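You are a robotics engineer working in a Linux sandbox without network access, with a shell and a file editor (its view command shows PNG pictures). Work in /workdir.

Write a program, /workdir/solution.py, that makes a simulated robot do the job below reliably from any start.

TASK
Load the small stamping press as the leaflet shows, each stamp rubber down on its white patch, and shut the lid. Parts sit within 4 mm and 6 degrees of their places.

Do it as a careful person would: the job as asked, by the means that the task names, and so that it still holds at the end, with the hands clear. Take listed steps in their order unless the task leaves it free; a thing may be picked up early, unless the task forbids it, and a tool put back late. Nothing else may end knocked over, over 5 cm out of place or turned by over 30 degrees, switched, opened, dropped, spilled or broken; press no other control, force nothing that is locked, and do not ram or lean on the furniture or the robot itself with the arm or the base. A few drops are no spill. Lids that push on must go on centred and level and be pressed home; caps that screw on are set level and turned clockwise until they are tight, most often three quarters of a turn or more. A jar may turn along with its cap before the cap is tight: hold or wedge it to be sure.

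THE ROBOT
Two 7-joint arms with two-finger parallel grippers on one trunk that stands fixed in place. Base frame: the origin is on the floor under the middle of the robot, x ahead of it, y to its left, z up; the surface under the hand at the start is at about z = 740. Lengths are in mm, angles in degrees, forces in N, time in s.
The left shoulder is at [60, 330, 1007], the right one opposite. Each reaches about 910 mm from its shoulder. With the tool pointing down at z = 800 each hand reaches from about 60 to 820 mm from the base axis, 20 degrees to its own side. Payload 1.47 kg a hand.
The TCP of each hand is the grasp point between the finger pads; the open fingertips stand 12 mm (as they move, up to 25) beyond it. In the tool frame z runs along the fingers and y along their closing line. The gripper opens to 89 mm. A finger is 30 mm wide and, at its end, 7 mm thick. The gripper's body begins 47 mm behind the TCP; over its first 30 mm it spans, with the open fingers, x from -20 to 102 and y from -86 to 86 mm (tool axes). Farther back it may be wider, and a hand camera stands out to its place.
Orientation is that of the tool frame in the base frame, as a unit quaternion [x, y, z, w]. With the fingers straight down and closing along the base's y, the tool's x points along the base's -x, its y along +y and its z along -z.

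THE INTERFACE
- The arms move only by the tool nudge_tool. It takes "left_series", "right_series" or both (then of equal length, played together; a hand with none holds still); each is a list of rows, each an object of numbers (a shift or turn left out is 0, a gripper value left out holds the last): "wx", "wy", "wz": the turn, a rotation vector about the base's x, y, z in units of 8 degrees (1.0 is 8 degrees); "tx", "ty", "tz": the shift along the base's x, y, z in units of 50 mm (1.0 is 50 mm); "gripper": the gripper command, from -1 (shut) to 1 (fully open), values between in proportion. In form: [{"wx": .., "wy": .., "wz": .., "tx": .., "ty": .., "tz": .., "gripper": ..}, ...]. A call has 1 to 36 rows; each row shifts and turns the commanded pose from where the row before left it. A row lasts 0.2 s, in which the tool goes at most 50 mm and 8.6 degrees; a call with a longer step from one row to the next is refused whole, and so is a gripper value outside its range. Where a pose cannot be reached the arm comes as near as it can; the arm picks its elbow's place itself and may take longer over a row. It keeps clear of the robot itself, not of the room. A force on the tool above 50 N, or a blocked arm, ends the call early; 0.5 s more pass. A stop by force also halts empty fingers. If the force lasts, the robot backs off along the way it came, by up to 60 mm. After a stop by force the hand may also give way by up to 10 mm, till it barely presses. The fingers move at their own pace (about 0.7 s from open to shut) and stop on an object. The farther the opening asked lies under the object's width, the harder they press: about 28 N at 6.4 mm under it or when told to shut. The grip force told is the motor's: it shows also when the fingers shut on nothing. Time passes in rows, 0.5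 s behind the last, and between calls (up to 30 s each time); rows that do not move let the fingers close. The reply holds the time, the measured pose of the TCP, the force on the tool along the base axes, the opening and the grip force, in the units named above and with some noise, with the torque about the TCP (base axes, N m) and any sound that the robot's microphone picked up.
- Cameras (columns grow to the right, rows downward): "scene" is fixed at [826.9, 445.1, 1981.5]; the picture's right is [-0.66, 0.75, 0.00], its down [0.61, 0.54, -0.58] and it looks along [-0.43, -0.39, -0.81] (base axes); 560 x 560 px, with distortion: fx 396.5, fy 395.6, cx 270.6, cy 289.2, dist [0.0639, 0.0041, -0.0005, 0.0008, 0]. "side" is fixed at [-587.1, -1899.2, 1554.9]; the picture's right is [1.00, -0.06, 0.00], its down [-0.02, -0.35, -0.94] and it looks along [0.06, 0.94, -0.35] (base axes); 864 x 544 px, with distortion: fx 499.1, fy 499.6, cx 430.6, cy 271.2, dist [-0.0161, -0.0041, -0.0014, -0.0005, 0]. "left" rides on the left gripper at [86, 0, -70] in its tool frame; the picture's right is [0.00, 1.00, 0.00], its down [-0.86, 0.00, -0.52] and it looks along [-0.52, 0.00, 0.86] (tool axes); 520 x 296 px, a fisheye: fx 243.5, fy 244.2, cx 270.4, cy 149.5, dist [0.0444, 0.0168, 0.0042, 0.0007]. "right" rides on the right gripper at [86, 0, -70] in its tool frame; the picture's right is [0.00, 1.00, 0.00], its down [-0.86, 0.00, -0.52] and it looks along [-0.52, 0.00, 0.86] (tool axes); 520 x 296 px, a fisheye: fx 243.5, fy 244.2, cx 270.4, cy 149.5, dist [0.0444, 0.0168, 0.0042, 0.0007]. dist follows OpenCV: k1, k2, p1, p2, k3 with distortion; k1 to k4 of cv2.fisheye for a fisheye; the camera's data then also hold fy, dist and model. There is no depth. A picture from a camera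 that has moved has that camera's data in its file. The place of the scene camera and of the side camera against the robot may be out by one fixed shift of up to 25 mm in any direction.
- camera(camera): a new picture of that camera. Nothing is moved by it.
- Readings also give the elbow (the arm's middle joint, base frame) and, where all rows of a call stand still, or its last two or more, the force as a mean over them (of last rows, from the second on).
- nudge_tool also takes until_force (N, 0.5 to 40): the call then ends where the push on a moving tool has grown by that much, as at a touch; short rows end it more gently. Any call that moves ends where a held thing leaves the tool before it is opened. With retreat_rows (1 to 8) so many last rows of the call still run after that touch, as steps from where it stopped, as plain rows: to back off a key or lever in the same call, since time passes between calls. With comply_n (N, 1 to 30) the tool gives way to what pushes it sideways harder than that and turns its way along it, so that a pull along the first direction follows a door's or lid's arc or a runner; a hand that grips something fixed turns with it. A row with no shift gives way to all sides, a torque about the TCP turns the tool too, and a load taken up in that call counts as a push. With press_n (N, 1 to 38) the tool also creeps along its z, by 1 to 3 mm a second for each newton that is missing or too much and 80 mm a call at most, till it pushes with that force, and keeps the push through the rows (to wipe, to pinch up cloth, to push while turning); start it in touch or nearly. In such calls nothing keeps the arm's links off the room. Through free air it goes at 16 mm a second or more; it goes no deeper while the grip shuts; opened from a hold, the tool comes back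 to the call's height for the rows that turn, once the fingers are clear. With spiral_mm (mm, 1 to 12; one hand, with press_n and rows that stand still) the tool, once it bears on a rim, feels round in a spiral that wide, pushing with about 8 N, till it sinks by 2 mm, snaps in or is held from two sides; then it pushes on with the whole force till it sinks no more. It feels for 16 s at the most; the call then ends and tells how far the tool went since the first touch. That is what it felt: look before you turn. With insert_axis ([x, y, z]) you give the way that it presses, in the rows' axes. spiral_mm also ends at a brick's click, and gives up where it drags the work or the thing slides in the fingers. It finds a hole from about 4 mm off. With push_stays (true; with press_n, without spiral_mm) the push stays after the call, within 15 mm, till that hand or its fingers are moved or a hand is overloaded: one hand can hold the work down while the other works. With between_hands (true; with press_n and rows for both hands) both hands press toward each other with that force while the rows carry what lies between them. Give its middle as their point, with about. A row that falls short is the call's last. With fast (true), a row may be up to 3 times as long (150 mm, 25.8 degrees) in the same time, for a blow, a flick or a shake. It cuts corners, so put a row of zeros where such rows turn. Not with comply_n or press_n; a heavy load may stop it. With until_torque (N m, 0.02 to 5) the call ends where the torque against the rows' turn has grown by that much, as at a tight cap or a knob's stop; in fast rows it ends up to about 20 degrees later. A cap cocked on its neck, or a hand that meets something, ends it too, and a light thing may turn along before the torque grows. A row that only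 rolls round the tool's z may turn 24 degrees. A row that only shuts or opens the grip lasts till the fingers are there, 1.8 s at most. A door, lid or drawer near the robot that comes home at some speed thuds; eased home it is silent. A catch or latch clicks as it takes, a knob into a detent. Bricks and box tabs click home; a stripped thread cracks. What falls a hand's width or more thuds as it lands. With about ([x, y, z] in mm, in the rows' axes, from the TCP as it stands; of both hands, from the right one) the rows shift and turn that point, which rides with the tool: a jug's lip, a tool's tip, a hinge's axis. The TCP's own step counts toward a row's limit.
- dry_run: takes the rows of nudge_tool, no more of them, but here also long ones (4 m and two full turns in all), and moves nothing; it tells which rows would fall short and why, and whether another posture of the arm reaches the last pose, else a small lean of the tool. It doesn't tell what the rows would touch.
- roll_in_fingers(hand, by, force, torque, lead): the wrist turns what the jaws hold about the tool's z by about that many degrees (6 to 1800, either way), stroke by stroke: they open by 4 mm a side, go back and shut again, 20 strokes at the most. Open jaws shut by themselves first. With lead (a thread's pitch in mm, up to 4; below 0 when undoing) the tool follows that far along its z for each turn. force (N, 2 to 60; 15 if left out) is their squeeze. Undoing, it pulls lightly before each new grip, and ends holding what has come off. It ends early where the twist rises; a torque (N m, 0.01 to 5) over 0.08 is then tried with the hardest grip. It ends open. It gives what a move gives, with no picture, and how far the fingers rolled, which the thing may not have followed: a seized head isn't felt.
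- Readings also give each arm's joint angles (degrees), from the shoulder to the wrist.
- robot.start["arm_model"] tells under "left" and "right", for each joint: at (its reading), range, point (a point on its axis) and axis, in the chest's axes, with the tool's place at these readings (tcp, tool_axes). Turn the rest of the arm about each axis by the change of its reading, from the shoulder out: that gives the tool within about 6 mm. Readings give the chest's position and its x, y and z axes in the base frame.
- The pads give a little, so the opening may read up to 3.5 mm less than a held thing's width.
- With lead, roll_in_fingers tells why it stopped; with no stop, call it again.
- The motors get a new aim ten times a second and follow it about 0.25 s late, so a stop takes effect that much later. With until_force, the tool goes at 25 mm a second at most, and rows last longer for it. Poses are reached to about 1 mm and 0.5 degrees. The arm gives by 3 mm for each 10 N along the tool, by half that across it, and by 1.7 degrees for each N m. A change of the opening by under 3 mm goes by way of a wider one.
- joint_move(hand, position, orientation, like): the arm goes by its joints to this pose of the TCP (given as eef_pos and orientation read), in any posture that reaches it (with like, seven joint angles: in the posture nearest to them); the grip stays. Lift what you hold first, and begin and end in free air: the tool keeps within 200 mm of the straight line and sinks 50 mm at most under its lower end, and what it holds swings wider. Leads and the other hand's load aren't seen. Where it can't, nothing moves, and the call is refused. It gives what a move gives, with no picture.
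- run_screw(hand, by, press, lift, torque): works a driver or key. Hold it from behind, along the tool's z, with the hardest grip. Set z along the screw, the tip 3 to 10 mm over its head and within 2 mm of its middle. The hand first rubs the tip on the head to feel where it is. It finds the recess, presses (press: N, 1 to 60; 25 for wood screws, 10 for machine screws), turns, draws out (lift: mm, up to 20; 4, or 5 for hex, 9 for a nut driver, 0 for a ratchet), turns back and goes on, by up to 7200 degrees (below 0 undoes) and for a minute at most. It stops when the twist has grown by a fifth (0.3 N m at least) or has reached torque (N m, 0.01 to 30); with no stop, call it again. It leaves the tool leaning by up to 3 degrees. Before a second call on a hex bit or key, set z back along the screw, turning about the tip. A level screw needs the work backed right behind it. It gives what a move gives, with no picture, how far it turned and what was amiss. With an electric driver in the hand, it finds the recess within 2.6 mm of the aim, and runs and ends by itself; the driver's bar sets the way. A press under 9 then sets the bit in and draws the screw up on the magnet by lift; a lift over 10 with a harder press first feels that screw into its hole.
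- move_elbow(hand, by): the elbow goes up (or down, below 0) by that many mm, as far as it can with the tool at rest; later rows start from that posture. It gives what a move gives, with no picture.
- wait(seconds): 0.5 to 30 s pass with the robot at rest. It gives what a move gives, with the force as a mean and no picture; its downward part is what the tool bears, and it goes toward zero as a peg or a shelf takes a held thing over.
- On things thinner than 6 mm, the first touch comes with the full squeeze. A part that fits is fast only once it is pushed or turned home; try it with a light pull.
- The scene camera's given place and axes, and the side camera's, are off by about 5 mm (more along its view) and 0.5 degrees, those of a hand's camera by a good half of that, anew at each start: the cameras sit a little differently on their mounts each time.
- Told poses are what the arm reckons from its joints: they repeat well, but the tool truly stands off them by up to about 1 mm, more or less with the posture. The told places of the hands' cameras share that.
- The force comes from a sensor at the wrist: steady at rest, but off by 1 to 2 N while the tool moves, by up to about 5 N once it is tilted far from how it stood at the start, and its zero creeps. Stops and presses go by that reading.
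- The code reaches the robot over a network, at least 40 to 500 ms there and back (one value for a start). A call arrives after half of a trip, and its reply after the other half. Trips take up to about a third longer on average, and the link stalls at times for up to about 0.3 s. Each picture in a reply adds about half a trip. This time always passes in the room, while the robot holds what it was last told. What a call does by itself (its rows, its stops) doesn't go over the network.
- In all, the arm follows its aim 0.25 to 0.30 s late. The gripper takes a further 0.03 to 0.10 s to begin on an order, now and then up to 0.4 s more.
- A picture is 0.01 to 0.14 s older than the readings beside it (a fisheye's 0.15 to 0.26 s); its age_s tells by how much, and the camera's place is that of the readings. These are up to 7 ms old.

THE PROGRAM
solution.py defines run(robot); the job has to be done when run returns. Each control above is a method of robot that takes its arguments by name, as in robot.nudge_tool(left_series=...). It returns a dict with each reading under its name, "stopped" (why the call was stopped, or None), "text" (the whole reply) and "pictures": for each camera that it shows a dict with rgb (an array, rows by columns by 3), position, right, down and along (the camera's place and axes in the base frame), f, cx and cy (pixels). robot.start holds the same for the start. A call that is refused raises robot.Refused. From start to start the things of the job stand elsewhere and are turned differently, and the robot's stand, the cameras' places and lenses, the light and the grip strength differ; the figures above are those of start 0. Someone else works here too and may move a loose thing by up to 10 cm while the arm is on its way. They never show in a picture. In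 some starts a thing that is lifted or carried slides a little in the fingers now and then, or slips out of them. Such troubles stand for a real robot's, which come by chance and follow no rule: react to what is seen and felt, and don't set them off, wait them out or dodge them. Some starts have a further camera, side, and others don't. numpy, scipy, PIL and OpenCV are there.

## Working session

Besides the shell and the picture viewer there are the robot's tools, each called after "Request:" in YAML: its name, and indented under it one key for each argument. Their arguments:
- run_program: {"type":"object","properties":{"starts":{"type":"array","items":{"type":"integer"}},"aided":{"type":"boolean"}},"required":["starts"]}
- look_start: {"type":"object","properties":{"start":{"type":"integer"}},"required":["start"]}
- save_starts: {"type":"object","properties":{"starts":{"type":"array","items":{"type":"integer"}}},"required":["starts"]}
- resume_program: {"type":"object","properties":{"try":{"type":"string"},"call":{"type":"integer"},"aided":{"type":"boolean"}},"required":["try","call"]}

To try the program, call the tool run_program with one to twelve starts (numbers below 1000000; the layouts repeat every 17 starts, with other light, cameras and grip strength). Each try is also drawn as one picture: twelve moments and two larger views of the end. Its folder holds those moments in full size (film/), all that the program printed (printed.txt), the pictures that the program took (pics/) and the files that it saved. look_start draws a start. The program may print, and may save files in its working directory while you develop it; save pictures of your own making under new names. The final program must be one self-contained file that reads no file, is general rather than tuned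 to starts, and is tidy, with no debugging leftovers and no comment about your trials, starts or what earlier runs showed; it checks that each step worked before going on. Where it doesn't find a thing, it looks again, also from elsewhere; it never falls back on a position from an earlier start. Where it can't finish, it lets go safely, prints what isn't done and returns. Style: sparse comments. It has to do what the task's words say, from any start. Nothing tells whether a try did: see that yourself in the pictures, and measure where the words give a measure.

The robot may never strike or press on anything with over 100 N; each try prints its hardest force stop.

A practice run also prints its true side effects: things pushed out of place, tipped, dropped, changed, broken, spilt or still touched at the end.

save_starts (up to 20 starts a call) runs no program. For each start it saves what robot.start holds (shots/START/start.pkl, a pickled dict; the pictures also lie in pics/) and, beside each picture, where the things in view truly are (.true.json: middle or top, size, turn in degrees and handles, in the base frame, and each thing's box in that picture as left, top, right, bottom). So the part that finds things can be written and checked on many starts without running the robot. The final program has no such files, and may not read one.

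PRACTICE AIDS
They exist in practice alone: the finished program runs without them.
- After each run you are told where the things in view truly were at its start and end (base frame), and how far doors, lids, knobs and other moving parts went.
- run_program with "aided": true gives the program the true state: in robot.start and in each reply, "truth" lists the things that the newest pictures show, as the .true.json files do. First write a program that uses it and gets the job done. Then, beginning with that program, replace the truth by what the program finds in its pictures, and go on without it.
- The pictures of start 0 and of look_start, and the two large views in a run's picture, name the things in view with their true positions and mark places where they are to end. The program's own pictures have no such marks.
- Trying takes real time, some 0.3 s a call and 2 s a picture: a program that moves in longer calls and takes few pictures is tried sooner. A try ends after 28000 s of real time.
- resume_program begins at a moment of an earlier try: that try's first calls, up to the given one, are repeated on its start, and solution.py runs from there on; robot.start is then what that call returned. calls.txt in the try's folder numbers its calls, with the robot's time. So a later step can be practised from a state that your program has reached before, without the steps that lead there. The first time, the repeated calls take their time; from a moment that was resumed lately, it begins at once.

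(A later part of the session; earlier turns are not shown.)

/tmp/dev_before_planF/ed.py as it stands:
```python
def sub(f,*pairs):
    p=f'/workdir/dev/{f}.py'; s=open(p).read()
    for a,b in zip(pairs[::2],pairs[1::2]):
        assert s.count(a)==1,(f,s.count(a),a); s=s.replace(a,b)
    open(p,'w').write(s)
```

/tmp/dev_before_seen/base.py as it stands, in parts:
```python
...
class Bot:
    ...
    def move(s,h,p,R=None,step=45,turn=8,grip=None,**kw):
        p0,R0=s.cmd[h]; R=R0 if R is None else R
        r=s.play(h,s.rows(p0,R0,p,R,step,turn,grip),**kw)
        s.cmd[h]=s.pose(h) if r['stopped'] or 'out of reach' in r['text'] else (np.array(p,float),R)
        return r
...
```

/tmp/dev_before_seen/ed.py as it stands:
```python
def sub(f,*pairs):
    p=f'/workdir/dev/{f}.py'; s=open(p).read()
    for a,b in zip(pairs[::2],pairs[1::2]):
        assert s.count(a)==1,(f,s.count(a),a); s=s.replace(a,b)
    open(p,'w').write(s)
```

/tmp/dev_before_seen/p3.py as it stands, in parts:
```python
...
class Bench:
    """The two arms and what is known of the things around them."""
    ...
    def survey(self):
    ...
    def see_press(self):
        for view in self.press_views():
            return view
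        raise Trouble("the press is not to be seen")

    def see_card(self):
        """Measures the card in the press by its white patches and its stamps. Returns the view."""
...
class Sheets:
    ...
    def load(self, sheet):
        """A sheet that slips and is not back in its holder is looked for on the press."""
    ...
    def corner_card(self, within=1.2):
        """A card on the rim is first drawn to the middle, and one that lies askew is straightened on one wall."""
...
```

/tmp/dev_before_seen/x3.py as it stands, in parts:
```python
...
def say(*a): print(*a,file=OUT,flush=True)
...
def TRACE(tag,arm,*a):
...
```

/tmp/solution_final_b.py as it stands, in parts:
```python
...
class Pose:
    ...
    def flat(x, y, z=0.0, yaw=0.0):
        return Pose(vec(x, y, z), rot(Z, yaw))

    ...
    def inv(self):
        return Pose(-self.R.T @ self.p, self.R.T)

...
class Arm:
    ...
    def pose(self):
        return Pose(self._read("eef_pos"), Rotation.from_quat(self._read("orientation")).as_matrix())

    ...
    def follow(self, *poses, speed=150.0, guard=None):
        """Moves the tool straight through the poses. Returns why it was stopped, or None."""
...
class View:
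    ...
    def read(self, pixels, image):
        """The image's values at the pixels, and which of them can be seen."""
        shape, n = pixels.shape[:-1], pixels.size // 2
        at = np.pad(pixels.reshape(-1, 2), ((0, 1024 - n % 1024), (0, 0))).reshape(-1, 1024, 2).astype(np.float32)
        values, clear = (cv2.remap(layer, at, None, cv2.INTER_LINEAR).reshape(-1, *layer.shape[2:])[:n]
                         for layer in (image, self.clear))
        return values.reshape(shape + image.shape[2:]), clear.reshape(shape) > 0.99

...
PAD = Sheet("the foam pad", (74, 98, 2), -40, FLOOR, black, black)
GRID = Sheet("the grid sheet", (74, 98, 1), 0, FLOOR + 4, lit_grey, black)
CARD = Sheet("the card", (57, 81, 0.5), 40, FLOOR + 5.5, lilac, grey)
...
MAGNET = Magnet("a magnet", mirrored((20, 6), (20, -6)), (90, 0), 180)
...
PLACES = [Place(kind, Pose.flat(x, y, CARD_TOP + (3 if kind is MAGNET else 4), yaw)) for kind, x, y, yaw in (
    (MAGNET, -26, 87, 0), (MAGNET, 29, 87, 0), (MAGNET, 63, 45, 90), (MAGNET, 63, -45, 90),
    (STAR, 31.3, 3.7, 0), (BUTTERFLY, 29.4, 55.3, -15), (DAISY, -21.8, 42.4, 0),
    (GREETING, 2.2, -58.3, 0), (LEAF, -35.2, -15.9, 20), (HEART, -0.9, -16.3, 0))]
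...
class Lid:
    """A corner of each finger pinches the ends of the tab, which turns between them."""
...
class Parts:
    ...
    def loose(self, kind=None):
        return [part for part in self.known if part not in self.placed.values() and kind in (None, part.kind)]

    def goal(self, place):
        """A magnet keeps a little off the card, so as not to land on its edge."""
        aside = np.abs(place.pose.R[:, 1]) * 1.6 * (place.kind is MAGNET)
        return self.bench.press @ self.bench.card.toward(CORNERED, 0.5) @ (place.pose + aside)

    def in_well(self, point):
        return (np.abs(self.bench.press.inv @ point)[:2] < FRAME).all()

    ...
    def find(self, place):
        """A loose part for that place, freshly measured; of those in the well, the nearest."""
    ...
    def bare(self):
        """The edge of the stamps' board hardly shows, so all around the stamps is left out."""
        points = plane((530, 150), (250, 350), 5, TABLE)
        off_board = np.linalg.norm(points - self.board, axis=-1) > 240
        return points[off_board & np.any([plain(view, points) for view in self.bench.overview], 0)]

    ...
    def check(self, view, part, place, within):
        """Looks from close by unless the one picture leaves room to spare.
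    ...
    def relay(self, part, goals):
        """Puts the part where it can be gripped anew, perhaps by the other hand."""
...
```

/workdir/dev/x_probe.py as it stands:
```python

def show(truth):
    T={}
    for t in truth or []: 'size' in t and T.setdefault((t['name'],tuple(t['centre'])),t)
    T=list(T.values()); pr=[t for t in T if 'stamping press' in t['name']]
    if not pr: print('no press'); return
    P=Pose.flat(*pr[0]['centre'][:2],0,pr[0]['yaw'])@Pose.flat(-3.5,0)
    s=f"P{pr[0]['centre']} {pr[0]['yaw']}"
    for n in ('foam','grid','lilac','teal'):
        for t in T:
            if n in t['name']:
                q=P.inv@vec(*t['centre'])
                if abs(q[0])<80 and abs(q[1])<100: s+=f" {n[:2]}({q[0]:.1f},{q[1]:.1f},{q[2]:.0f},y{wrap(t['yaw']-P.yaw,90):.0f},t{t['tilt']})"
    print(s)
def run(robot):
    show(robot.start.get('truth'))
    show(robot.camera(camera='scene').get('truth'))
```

```bash
cd /workdir && for f in r0 r_x r_rel; do echo "--- $f"; cat dev/$f.py; done; sed -n 258,275p runs/089_start1113/calls.txt; sed -n '/def pick/,/# moving parts out/p' dev/p3c.py | grep -n TRACE; sed -n '/# the places/,$p' dev/p3c.py; cat dev/p1.py dev/x_probe.py > solution.py
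```

```text
--- r0
def resumed(robot,d):
    st=pickle.load(open('/workdir/shots/0/start.pkl','rb')); st.update(robot.start); st.pop('pictures',None); robot.start=st
    b=Bench(robot); B[0]=b; log=[e for e in pickle.load(open(f'/workdir/runs/{d}/log.pkl','rb'))['log'] if e['t']<=st['t']+.1]
    V=[]
    for e in log:
        a=getattr(b,e['side']); a.mount,a.gain=e['extra']; v=View(e['pic'],a,Pose(*e['tool']),e['opening']); V.append(v)
    b.overview=V[2:7]; b.room.update(wall=find_wall(V[:2]),leaflet=find_leaflet(V[:7]),tray=None)
    b.set_press(Pose(*log[-1]['press'])); b.card=log[-1]['card'] and Pose(*log[-1]['card'])
    return b
--- r_x

def _run(robot):
    b=resumed(robot,'054_start310'); b.right.parked=True
    b.room['holder']=Box(Pose.flat(693,-432,SLOT+10,-96),(58,108,17))
    b.room['tray']=find_tray([v for v in b.overview if v.arm is b.left])
    P=Parts(b,Lid(b)); P.known=[p for p in P.known if p.kind is not MAGNET]+[Part(MAGNET,Pose.flat(886,169,744,-98))]
    try: P.fill(PLACES[3])
    except Trouble as e: say('TROUBLE',e)
--- r_rel

def show(b,tag):
    T=b.left.robot.camera(camera='scene')['truth']; P=b.press
    f=lambda t: '%s(%.0f,%.0f,%.0f t%.0f)'%(t['name'][0],*(P.inv@vec(*t['centre'])),t['tilt'])
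    print(tag,b.left.opening,b.press.R.T@b.left.force,b.left.state['left_torque'],' '.join(f(t) for t in T if 'size' in t and np.abs(P.inv@vec(*t['centre']))[:2].max()<90 and t['name'][0] in 'btlm' and 'leaf' not in t['name']))
def run(robot):
    b=resumed(robot,'059_start246'); a=b.left; b.right.parked=True; show(b,f'{b.press.inv@a.pose.p} {(b.press.inv@a.pose).yaw:.1f}')
    for i in range(1):
        r=a._call('nudge_tool',left_series=rows_between(a.aim,a.aim+Z*8,3),until_force=15); show(b,f'{b.press.inv@a.pose.p}'); print(r['text'][:900])
258 462.3 s nudge_tool
259 466.3 s nudge_tool
260 467.4 s wait
261 467.5 s camera
262 469.0 s nudge_tool
263 469.8 s nudge_tool
264 470.6 s nudge_tool
265 471.4 s nudge_tool
266 473.0 s nudge_tool
267 473.8 s nudge_tool
268 474.6 s nudge_tool
269 475.4 s nudge_tool
270 476.4 s nudge_tool
271 477.8 s nudge_tool
272 478.9 s nudge_tool
273 479.9 s wait
274 480.0 s camera
275 481.5 s joint_move
20:        TRACE("down", arm, floor, grip.width, move.opening, grip.cost)
26:                TRACE("held", arm)
37:            TRACE("lost", arm, stop)
49:        TRACE("release", arm, rise)
70:        TRACE("put", arm, arm.pose.p - put.p, arm.force)
89:            TRACE("hover", arm, free)
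    # the places

    def sits(self, part, place, within):
        """Measured both from the card and from the press. The card is placed less surely once stamps cover it."""
        goals = [self.bench.press @ card @ place.pose for card in (self.bench.card, CORNERED)]
        distance, turn = np.abs([goal.gap(part.kind.like(part.pose, goal)) for goal in goals]).max(0)
        overlap = self.overlap(part) if part.kind is MAGNET else 0
        TRACE("sits", None, part.kind.name, distance, turn, part.pose.p[2] - place.pose.p[2], overlap)
        return (distance < within and turn < 1.5 * within and overlap < (1.8 if len(self.placed) > 4 else 0.1)
                and not part.tilted and abs(part.pose.p[2] - place.pose.p[2]) < 3)

    def check(self, view, part, place, within):
        """Looks from close by unless the one picture leaves room to spare.
        A magnet is left alone if it may be, as it takes the grid sheet along when it is lifted."""
        within = 3.6 if part.kind is MAGNET else within
        pose = self.refit(view, part)
        part.pose = pose or part.pose
        if pose and self.sits(part, place, within - 0.6):
            return True
        return self.inspect(part) and self.sits(part, place, within)

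    def fill(self, place):
        for attempt in range(12):
            try:
                part = self.find(place)
                turns = (0, 180) if place.kind is MAGNET else (0,)
                goals = [self.goal(place) @ Pose.flat(0, 0, 0, turn) for turn in turns]
                awkward = self.covered(part) or part.on_side or part.tilted or part.blocked
                move = not awkward and self.plan(part, goals)
                if move:
                    self.shift(part, move)
                    view = move.arm.look()
                    self.bench.track_press(view)
                    if self.check(view, part, place, min(2.7 + 0.15 * attempt, 3.3)):
                        self.placed[place] = part
                        return
                elif not self.covered(part) and (self.topple(part) if part.on_side else self.relay(part, goals)):
                    continue
                elif self.covered(part, 30):
                    self.uncover()
                elif part.kind is MAGNET:
                    self.drag(part)
            except Miss:
                TRACE("miss", None, str(sys.exc_info()[1]))
                continue
        raise Trouble(f"{place.kind.name} cannot be brought to its place")

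    def relay(self, part, goals):
        """Puts the part where it can be gripped anew, perhaps by the other hand."""
        def suits(pose):
            known, self.known = self.known, [other for other in self.known if other is not part]
            move, self.known = self.plan(Part(part.kind, pose), goals), known
            return move is not None

        return self.set_aside(part, vec(460, (part.pose.p[1] + goals[0].p[1]) / 2, 0), suits)

    def load(self, places):
        for within in (3.0, 3.2, 3.4, 3.7):
            for place in places:
                if place not in self.placed:
                    self.fill(place)
            view = self.bench.see_card()
            for place, part in list(self.placed.items()):
                if not self.check(view, part, place, within):
                    del self.placed[place]
            if len(self.placed) == len(places):
                return
        raise Trouble("the parts do not stay in their places")


def run(robot):
    bench = Bench(robot)
    lid = Lid(bench)
    steps = ["opening the lid", "foam pad", "grid sheet", "card", "magnets", "stamps", "shutting the lid"]
    TRACE("start", bench)
    try:
        bench.survey()
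        sheets = Sheets(bench)
        lid.turn_to(OPEN)
        steps.pop(0)
        for sheet in (PAD, GRID, CARD):
            sheets.load(sheet)
            steps.pop(0)
        parts = Parts(bench, lid)
        parts.load(PLACES[:4])
        sheets.corner_card(2.2)
        steps.pop(0)
        parts.load(PLACES)
        steps.pop(0)
        lid.turn_to(0.0)
        print("The press is loaded and shut.")
    except (Trouble, robot.Refused) as trouble:
        print(f"Not done: {', '.join(steps)} ({trouble}).")
    for arm in (bench.left, bench.right):
        with suppress(Trouble, robot.Refused):
            arm.let_go()
```

Request:
resume_program:
  try: "089_start1113"
  call: 265
  aided: true

```text
start 1113: the program ran to its end; ended at 472 s after 1 calls; force stops 0; side effects: wp magnet3 is still touched; picture: runs/095_start1113/film.png
truly, at the start (base frame, mm): small stamping press middle [524.0, -30.0, 749.0], turned 114.0 degrees; daisy rubber stamp middle [695.0, 362.0, 752.0], turned 90.0 degrees; butterfly rubber stamp middle [695.0, 298.0, 752.0], turned 90.0 degrees; star rubber stamp middle [696.0, 234.0, 752.0], turned 90.0 degrees; leaf rubber stamp middle [628.0, 370.0, 752.0], turned 90.0 degrees; heart rubber stamp middle [627.0, 322.0, 752.0], turned 90.0 degrees; greeting rubber stamp middle [628.0, 248.0, 752.0], turned 90.0 degrees; teal magnet middle [761.0, 440.0, 744.0], turned 138.0 degrees; teal magnet middle [723.0, 46.0, 744.0], turned -56.0 degrees; teal magnet middle [721.0, 110.0, 744.0], turned 83.0 degrees; teal magnet middle [678.0, 143.0, 744.0], turned 109.0 degrees; lilac card panel middle [578.0, -309.0, 803.0], turned -95.0 degrees; magnetic grid sheet middle [574.0, -349.0, 820.0], turned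 -95.0 degrees; thick foam pad middle [570.0, -389.0, 820.0], turned 85.0 degrees; small press lid middle [446.0, 143.0, 760.0], turned to 178.0 degrees (shut 0.0, open 178.0); sheet holder middle [574.0, -349.0, 756.0], turned -95.0 degrees
truly, at the end (base frame, mm): small stamping press middle [524.0, -30.0, 749.0], turned 114.0 degrees; daisy rubber stamp middle [695.0, 362.0, 752.0], turned 90.0 degrees; butterfly rubber stamp middle [695.0, 298.0, 752.0], turned 90.0 degrees; star rubber stamp middle [696.0, 234.0, 752.0], turned 90.0 degrees; leaf rubber stamp middle [628.0, 370.0, 752.0], turned 90.0 degrees; heart rubber stamp middle [627.0, 322.0, 752.0], turned 90.0 degrees; greeting rubber stamp middle [628.0, 248.0, 752.0], turned 90.0 degrees; teal magnet middle [761.0, 440.0, 744.0], turned 138.0 degrees; teal magnet middle [723.0, 46.0, 744.0], turned -56.0 degrees; teal magnet middle [721.0, 110.0, 744.0], turned 83.0 degrees; teal magnet middle [481.0, -103.0, 772.0], turned 115.0 degrees; lilac card panel middle [549.0, -42.0, 750.0], turned 114.0 degrees; magnetic grid sheet middle [525.0, -34.0, 749.0], turned 114.0 degrees; thick foam pad middle [526.0, -34.0, 746.0], turned 114.0 degrees; small press lid middle [446.0, 143.0, 760.0], turned to 178.0 degrees (shut 0.0, open 178.0); sheet holder middle [574.0, -349.0, 756.0], turned -95.0 degrees
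truly, parts that move: small press lid turns from 0 (shut) to 178 (open) degrees: 178 at the start, 178 to 178 on the way, 178 at the end
P[524.0, -30.0, 749.0] 114.0 fo(-1.0,-0.2,746,y-0,t0) gr(-0.6,0.7,749,y-0,t0) li(-17.6,-18.0,750,y-0,t0) te(-44.8,68.6,772,y1,t0)
P[524.0, -30.0, 749.0] 114.0 fo(-1.0,-0.2,746,y-0,t0) gr(-0.6,0.7,749,y-0,t0) li(-17.6,-18.0,750,y-0,t0) te(-45.7,69.0,772,y1,t0)
```

```bash
cd /workdir && python3 - <<'E'
s=open('dev/x_probe.py').read()
s=s.replace("    show(robot.start.get('truth'))\n","    print({k:robot.start[k] for k in ('left_eef_pos','left_orientation','left_ft_force','left_opening','stopped')})\n")
open('dev/x_probe.py','w').write(s)
E
cat dev/p1.py dev/x_probe.py > solution.py
```

```text
(no output)
```

Request:
resume_program:
  try: "089_start1113"
  call: 266
  aided: true

```text
start 1113: the program ran to its end; ended at 473 s after 1 calls; force stops 0; side effects: wp magnet3 is still touched; picture: runs/096_start1113/film.png
truly, at the start (base frame, mm): small stamping press middle [524.0, -30.0, 749.0], turned 114.0 degrees; daisy rubber stamp middle [695.0, 362.0, 752.0], turned 90.0 degrees; butterfly rubber stamp middle [695.0, 298.0, 752.0], turned 90.0 degrees; star rubber stamp middle [696.0, 234.0, 752.0], turned 90.0 degrees; leaf rubber stamp middle [628.0, 370.0, 752.0], turned 90.0 degrees; heart rubber stamp middle [627.0, 322.0, 752.0], turned 90.0 degrees; greeting rubber stamp middle [628.0, 248.0, 752.0], turned 90.0 degrees; teal magnet middle [761.0, 440.0, 744.0], turned 138.0 degrees; teal magnet middle [723.0, 46.0, 744.0], turned -56.0 degrees; teal magnet middle [721.0, 110.0, 744.0], turned 83.0 degrees; teal magnet middle [678.0, 143.0, 744.0], turned 109.0 degrees; lilac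 card panel middle [578.0, -309.0, 803.0], turned -95.0 degrees; magnetic grid sheet middle [574.0, -349.0, 820.0], turned -95.0 degrees; thick foam pad middle [570.0, -389.0, 820.0], turned 85.0 degrees; small press lid middle [446.0, 143.0, 760.0], turned to 178.0 degrees (shut 0.0, open 178.0); sheet holder middle [574.0, -349.0, 756.0], turned -95.0 degrees
truly, at the end (base frame, mm): small stamping press middle [524.0, -30.0, 749.0], turned 114.0 degrees; daisy rubber stamp middle [695.0, 362.0, 752.0], turned 90.0 degrees; butterfly rubber stamp middle [695.0, 298.0, 752.0], turned 90.0 degrees; star rubber stamp middle [696.0, 234.0, 752.0], turned 90.0 degrees; leaf rubber stamp middle [628.0, 370.0, 752.0], turned 90.0 degrees; heart rubber stamp middle [627.0, 322.0, 752.0], turned 90.0 degrees; greeting rubber stamp middle [628.0, 248.0, 752.0], turned 90.0 degrees; teal magnet middle [761.0, 440.0, 744.0], turned 138.0 degrees; teal magnet middle [723.0, 46.0, 744.0], turned -56.0 degrees; teal magnet middle [721.0, 110.0, 744.0], turned 83.0 degrees; teal magnet middle [480.0, -103.0, 758.0], turned 115.0 degrees; lilac card panel middle [549.0, -42.0, 750.0], turned 114.0 degrees; magnetic grid sheet middle [525.0, -34.0, 749.0], turned 114.0 degrees; small press lid middle [446.0, 143.0, 760.0], turned to 178.0 degrees (shut 0.0, open 178.0); sheet holder middle [574.0, -349.0, 756.0], turned -95.0 degrees; stall tray middle [480.0, -354.0, 532.0], turned -180.0 degrees
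truly, parts that move: small press lid turns from 0 (shut) to 178 (open) degrees: 178 at the start, 178 to 178 on the way, 178 at the end
{'left_eef_pos': [480.4, -102.6, 784.0], 'left_orientation': [0.841, -0.542, -0.001, -0.004], 'left_ft_force': [0.2, -0.8, -1.7], 'left_opening': 12.1, 'stopped': None}
P[524.0, -30.0, 749.0] 114.0 gr(-0.6,0.7,749,y-0,t0) li(-17.6,-18.0,750,y-0,t0) te(-45.3,69.9,758,y1,t0)
```

Request:
resume_program:
  try: "089_start1113"
  call: 269
  aided: true

```text
start 1113: the program ran to its end; ended at 476 s after 1 calls; force stops 0; side effects: wp magnet3 is still touched; picture: runs/097_start1113/film.png
truly, at the start (base frame, mm): small stamping press middle [524.0, -30.0, 749.0], turned 114.0 degrees; daisy rubber stamp middle [695.0, 362.0, 752.0], turned 90.0 degrees; butterfly rubber stamp middle [695.0, 298.0, 752.0], turned 90.0 degrees; star rubber stamp middle [696.0, 234.0, 752.0], turned 90.0 degrees; leaf rubber stamp middle [628.0, 370.0, 752.0], turned 90.0 degrees; heart rubber stamp middle [627.0, 322.0, 752.0], turned 90.0 degrees; greeting rubber stamp middle [628.0, 248.0, 752.0], turned 90.0 degrees; teal magnet middle [761.0, 440.0, 744.0], turned 138.0 degrees; teal magnet middle [723.0, 46.0, 744.0], turned -56.0 degrees; teal magnet middle [721.0, 110.0, 744.0], turned 83.0 degrees; teal magnet middle [678.0, 143.0, 744.0], turned 109.0 degrees; lilac card panel middle [578.0, -309.0, 803.0], turned -95.0 degrees; magnetic grid sheet middle [574.0, -349.0, 820.0], turned -95.0 degrees; thick foam pad middle [570.0, -389.0, 820.0], turned 85.0 degrees; small press lid middle [446.0, 143.0, 760.0], turned to 178.0 degrees (shut 0.0, open 178.0); sheet holder middle [574.0, -349.0, 756.0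], turned -95.0 degrees
truly, at the end (base frame, mm): small stamping press middle [524.0, -30.0, 749.0], turned 114.0 degrees; daisy rubber stamp middle [695.0, 362.0, 752.0], turned 90.0 degrees; butterfly rubber stamp middle [695.0, 298.0, 752.0], turned 90.0 degrees; star rubber stamp middle [696.0, 234.0, 752.0], turned 90.0 degrees; leaf rubber stamp middle [628.0, 370.0, 752.0], turned 90.0 degrees; heart rubber stamp middle [627.0, 322.0, 752.0], turned 90.0 degrees; greeting rubber stamp middle [628.0, 248.0, 752.0], turned 90.0 degrees; teal magnet middle [761.0, 440.0, 744.0], turned 138.0 degrees; teal magnet middle [723.0, 46.0, 744.0], turned -56.0 degrees; teal magnet middle [721.0, 110.0, 744.0], turned 83.0 degrees; teal magnet middle [481.0, -102.0, 757.0], turned 115.0 degrees; lilac card panel middle [549.0, -42.0, 750.0], turned 114.0 degrees; magnetic grid sheet middle [525.0, -34.0, 749.0], turned 114.0 degrees; small press lid middle [446.0, 143.0, 760.0], turned to 178.0 degrees (shut 0.0, open 178.0); sheet holder middle [574.0, -349.0, 756.0], turned -95.0 degrees; stall tray middle [480.0, -354.0, 532.0], turned -180.0 degrees
truly, parts that move: small press lid turns from 0 (shut) to 178 (open) degrees: 178 at the start, 178 to 178 on the way, 178 at the end
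{'left_eef_pos': [481.7, -101.7, 783.0], 'left_orientation': [0.841, -0.542, 0.0, 0.001], 'left_ft_force': [-0.1, -0.4, -1.2], 'left_opening': 12.1, 'stopped': None}
P[524.0, -30.0, 749.0] 114.0 gr(-0.6,0.7,749,y-0,t0) li(-17.6,-18.0,750,y-0,t0) te(-44.8,68.6,757,y1,t0)
```

```bash
cd /workdir && cp -r dev /tmp/dev_before_planG && sed -n '/    def corner_card/,/does not stay in the corner/p' dev/p3.py && grep -n "corner_card" dev/p3*.py && sed -n '/    def slide/,/^# ---/p' dev/p3.py
```

```text
    def corner_card(self, within=1.2):
        """A card on the rim is first drawn to the middle, and one that lies askew is straightened on one wall."""
        for attempt in range(8):
            self.bench.see_card()
            card = self.bench.card
            distance, turn = card.gap(CORNERED)
            TRACE("card", self.arm, card.p, card.yaw)
            if distance < within + 0.2 * attempt and abs(turn) < 1 + 0.1 * attempt:
                return
            on_rim = not self.bench.placed and (np.abs(Box(card, CARD.half).corners()[:, :2]) > WELL + 2.5).any()
            shift = -card.p if on_rim else np.minimum(CORNERED.p - card.p, -0.3) * (1, abs(turn) < 2.5, 0)
            beyond = 4 if on_rim else 6 + min(abs(turn), 8)
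            self.bench.slide(card.p, CARD_TOP, shift + unit(shift) * beyond, turn, 50)
        raise Trouble("the card does not stay in the corner")
dev/p3.py:214:            self.corner_card()
dev/p3.py:391:    def corner_card(self, within=1.2):
dev/p3c.py:463:        sheets.corner_card(2.2)
    def slide(self, point, height, shift, turn=0.0, opening=0):
        """Draws what lies there along under the fingertips."""
        arm, _ = self.rest_finger(point, height, opening)
        tip, R = lowest_corner(arm.aim.R, opening), rot(Z, turn) @ arm.aim.R
        arm.wipe(Pose(arm.aim @ tip + self.press.R @ shift - R @ tip, R), 4.5)
        TRACE("slide", arm, shift, arm.force)
        arm.follow(arm.aim + Z * 40)


# ---------------------------------------------------------------- the sheets
```

```bash
cd /workdir && python3 - <<'E'
exec(open('dev/ed.py').read())
s=open('dev/p3.py').read()
i=s.index("\n    def corner_card"); j=s.index('does not stay in the corner")\n')+len('does not stay in the corner")\n')
body=s[i:j]; s=s[:i]+s[j:]
body=(body.replace("self.bench.see_card()\n            card = self.bench.card\n","view, card = self.see_card(), self.card\n").replace("self.bench.","self.").replace('TRACE("card", self.arm,','TRACE("card", self.right,').replace("                return\n","                return view\n"))
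k=s.index("        arm.follow(arm.aim + Z * 40)\n\n\n# ---------------------------------------------------------------- the sheets")+len("        arm.follow(arm.aim + Z * 40)\n")
s=s[:k]+body+s[k:]
s=s.replace("            self.corner_card()\n","            self.bench.corner_card()\n")
open('dev/p3.py','w').write(s)
sub('p3c','''    def fill(self, place):
        for attempt in range(12):
            try:
                part = self.find(place)
                turns = (0, 180) if place.kind is MAGNET else (0,)
                goals = [self.goal(place) @ Pose.flat(0, 0, 0, turn) for turn in turns]
''','''    def review(self, within):
        """Strikes off the parts that are out of place. The card is put right first, as long as it is bare."""
        if any(place.kind is not MAGNET for place in self.placed):
            view = self.bench.see_card()
        else:
            view = self.bench.corner_card(2.2 if len(self.placed) == 4 else 1.2)
        for place, part in list(self.placed.items()):
            if not self.check(view, part, place, within):
                del self.placed[place]

    def fill(self, place):
        """Magnets that lie amiss in the well are taken out, and all is looked over before one is set again."""
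        shaken = False
        for attempt in range(14):
            try:
                if shaken and not any(self.in_well(magnet.pose.p) for magnet in self.loose(MAGNET)):
                    shaken = False
                    self.review(3.4)
                part = self.find(place)
                turns = (0, 180) if place.kind is MAGNET else (0,)
                goals = [self.goal(place) @ Pose.flat(0, 0, 0, turn) for turn in turns]
                if part.kind is MAGNET and self.in_well(part.pose.p):
                    shaken = True
                    if self.relay(part, goals):
                        continue
''','''        for within in (3.0, 3.2, 3.4, 3.7):
            for place in places:
                if place not in self.placed:
                    self.fill(place)
            view = self.bench.see_card()
            for place, part in list(self.placed.items()):
                if not self.check(view, part, place, within):
                    del self.placed[place]
''','''        for within in (3.0, 3.2, 3.4, 3.6, 3.7):
            for place in places:
                if place not in self.placed:
                    self.fill(place)
            self.review(within)
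''','''        sheets.corner_card(2.2)
''','')
E
diff /tmp/dev_before_planG/p3.py dev/p3.py
cat > dev/x_err.py <<'E'

# practice only: misplaces some magnets, and stops after the magnets
_set_down=Parts.set_down; NUM=[0]; RNG=[None]; BAD=[()]
def set_down(self,part,move,put,unsure):
    if part.kind is MAGNET and self.in_well(put.p):
        NUM[0]+=1
        if NUM[0] in BAD[0]:
            r=RNG[0]; loc=self.bench.press.inv@move.goal; inward=-np.abs(loc.R[:,1]); along=loc.R[:,0]
            d=[inward*r.uniform(2,4.5),inward*r.uniform(2,4.5),along*r.choice([-1,1])*r.uniform(4,6),-inward*3][r.integers(4)]
            put=put+self.bench.press.R@d; say('INJECT',NUM[0],d); EV.append(f'inj{NUM[0]}'); move.arm.follow(put+Z*20,speed=30)
    return _set_down(self,part,move,put,unsure)
Parts.set_down=set_down
def _run(robot):
    b=Bench(robot); TRACE('start',b); lid=Lid(b)
    try:
        b.survey(); s=Sheets(b); RNG[0]=r=np.random.default_rng(int(abs(b.left.chain.at).sum()*10+b.press.p[0]*100))
        first=r.integers(1,4); BAD[0]=(first,5)
        for sheet in (PAD,GRID,CARD): s.load(sheet)
        P=Parts(b,lid); P.load(PLACES[:4]); print('magnets done, drops',NUM[0])
    except (Trouble,robot.Refused) as e: print('TROUBLE',e)
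E
sh mk.sh dev/x3.py dev/x_err.py
```

```text
178a179,192
>     def corner_card(self, within=1.2):
>         """A card on the rim is first drawn to the middle, and one that lies askew is straightened on one wall."""
>         for attempt in range(8):
>             view, card = self.see_card(), self.card
>             distance, turn = card.gap(CORNERED)
>             TRACE("card", self.right, card.p, card.yaw)
>             if distance < within + 0.2 * attempt and abs(turn) < 1 + 0.1 * attempt:
>                 return view
>             on_rim = not self.placed and (np.abs(Box(card, CARD.half).corners()[:, :2]) > WELL + 2.5).any()
>             shift = -card.p if on_rim else np.minimum(CORNERED.p - card.p, -0.3) * (1, abs(turn) < 2.5, 0)
>             beyond = 4 if on_rim else 6 + min(abs(turn), 8)
>             self.slide(card.p, CARD_TOP, shift + unit(shift) * beyond, turn, 50)
>         raise Trouble("the card does not stay in the corner")
> 
214c228
<             self.corner_card()
---
>             self.bench.corner_card()
390,404d403
< 
<     def corner_card(self, within=1.2):
<         """A card on the rim is first drawn to the middle, and one that lies askew is straightened on one wall."""
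<         for attempt in range(8):
<             self.bench.see_card()
<             card = self.bench.card
<             distance, turn = card.gap(CORNERED)
<             TRACE("card", self.arm, card.p, card.yaw)
<             if distance < within + 0.2 * attempt and abs(turn) < 1 + 0.1 * attempt:
<                 return
<             on_rim = not self.bench.placed and (np.abs(Box(card, CARD.half).corners()[:, :2]) > WELL + 2.5).any()
<             shift = -card.p if on_rim else np.minimum(CORNERED.p - card.p, -0.3) * (1, abs(turn) < 2.5, 0)
<             beyond = 4 if on_rim else 6 + min(abs(turn), 8)
<             self.bench.slide(card.p, CARD_TOP, shift + unit(shift) * beyond, turn, 50)
<         raise Trouble("the card does not stay in the corner")
```

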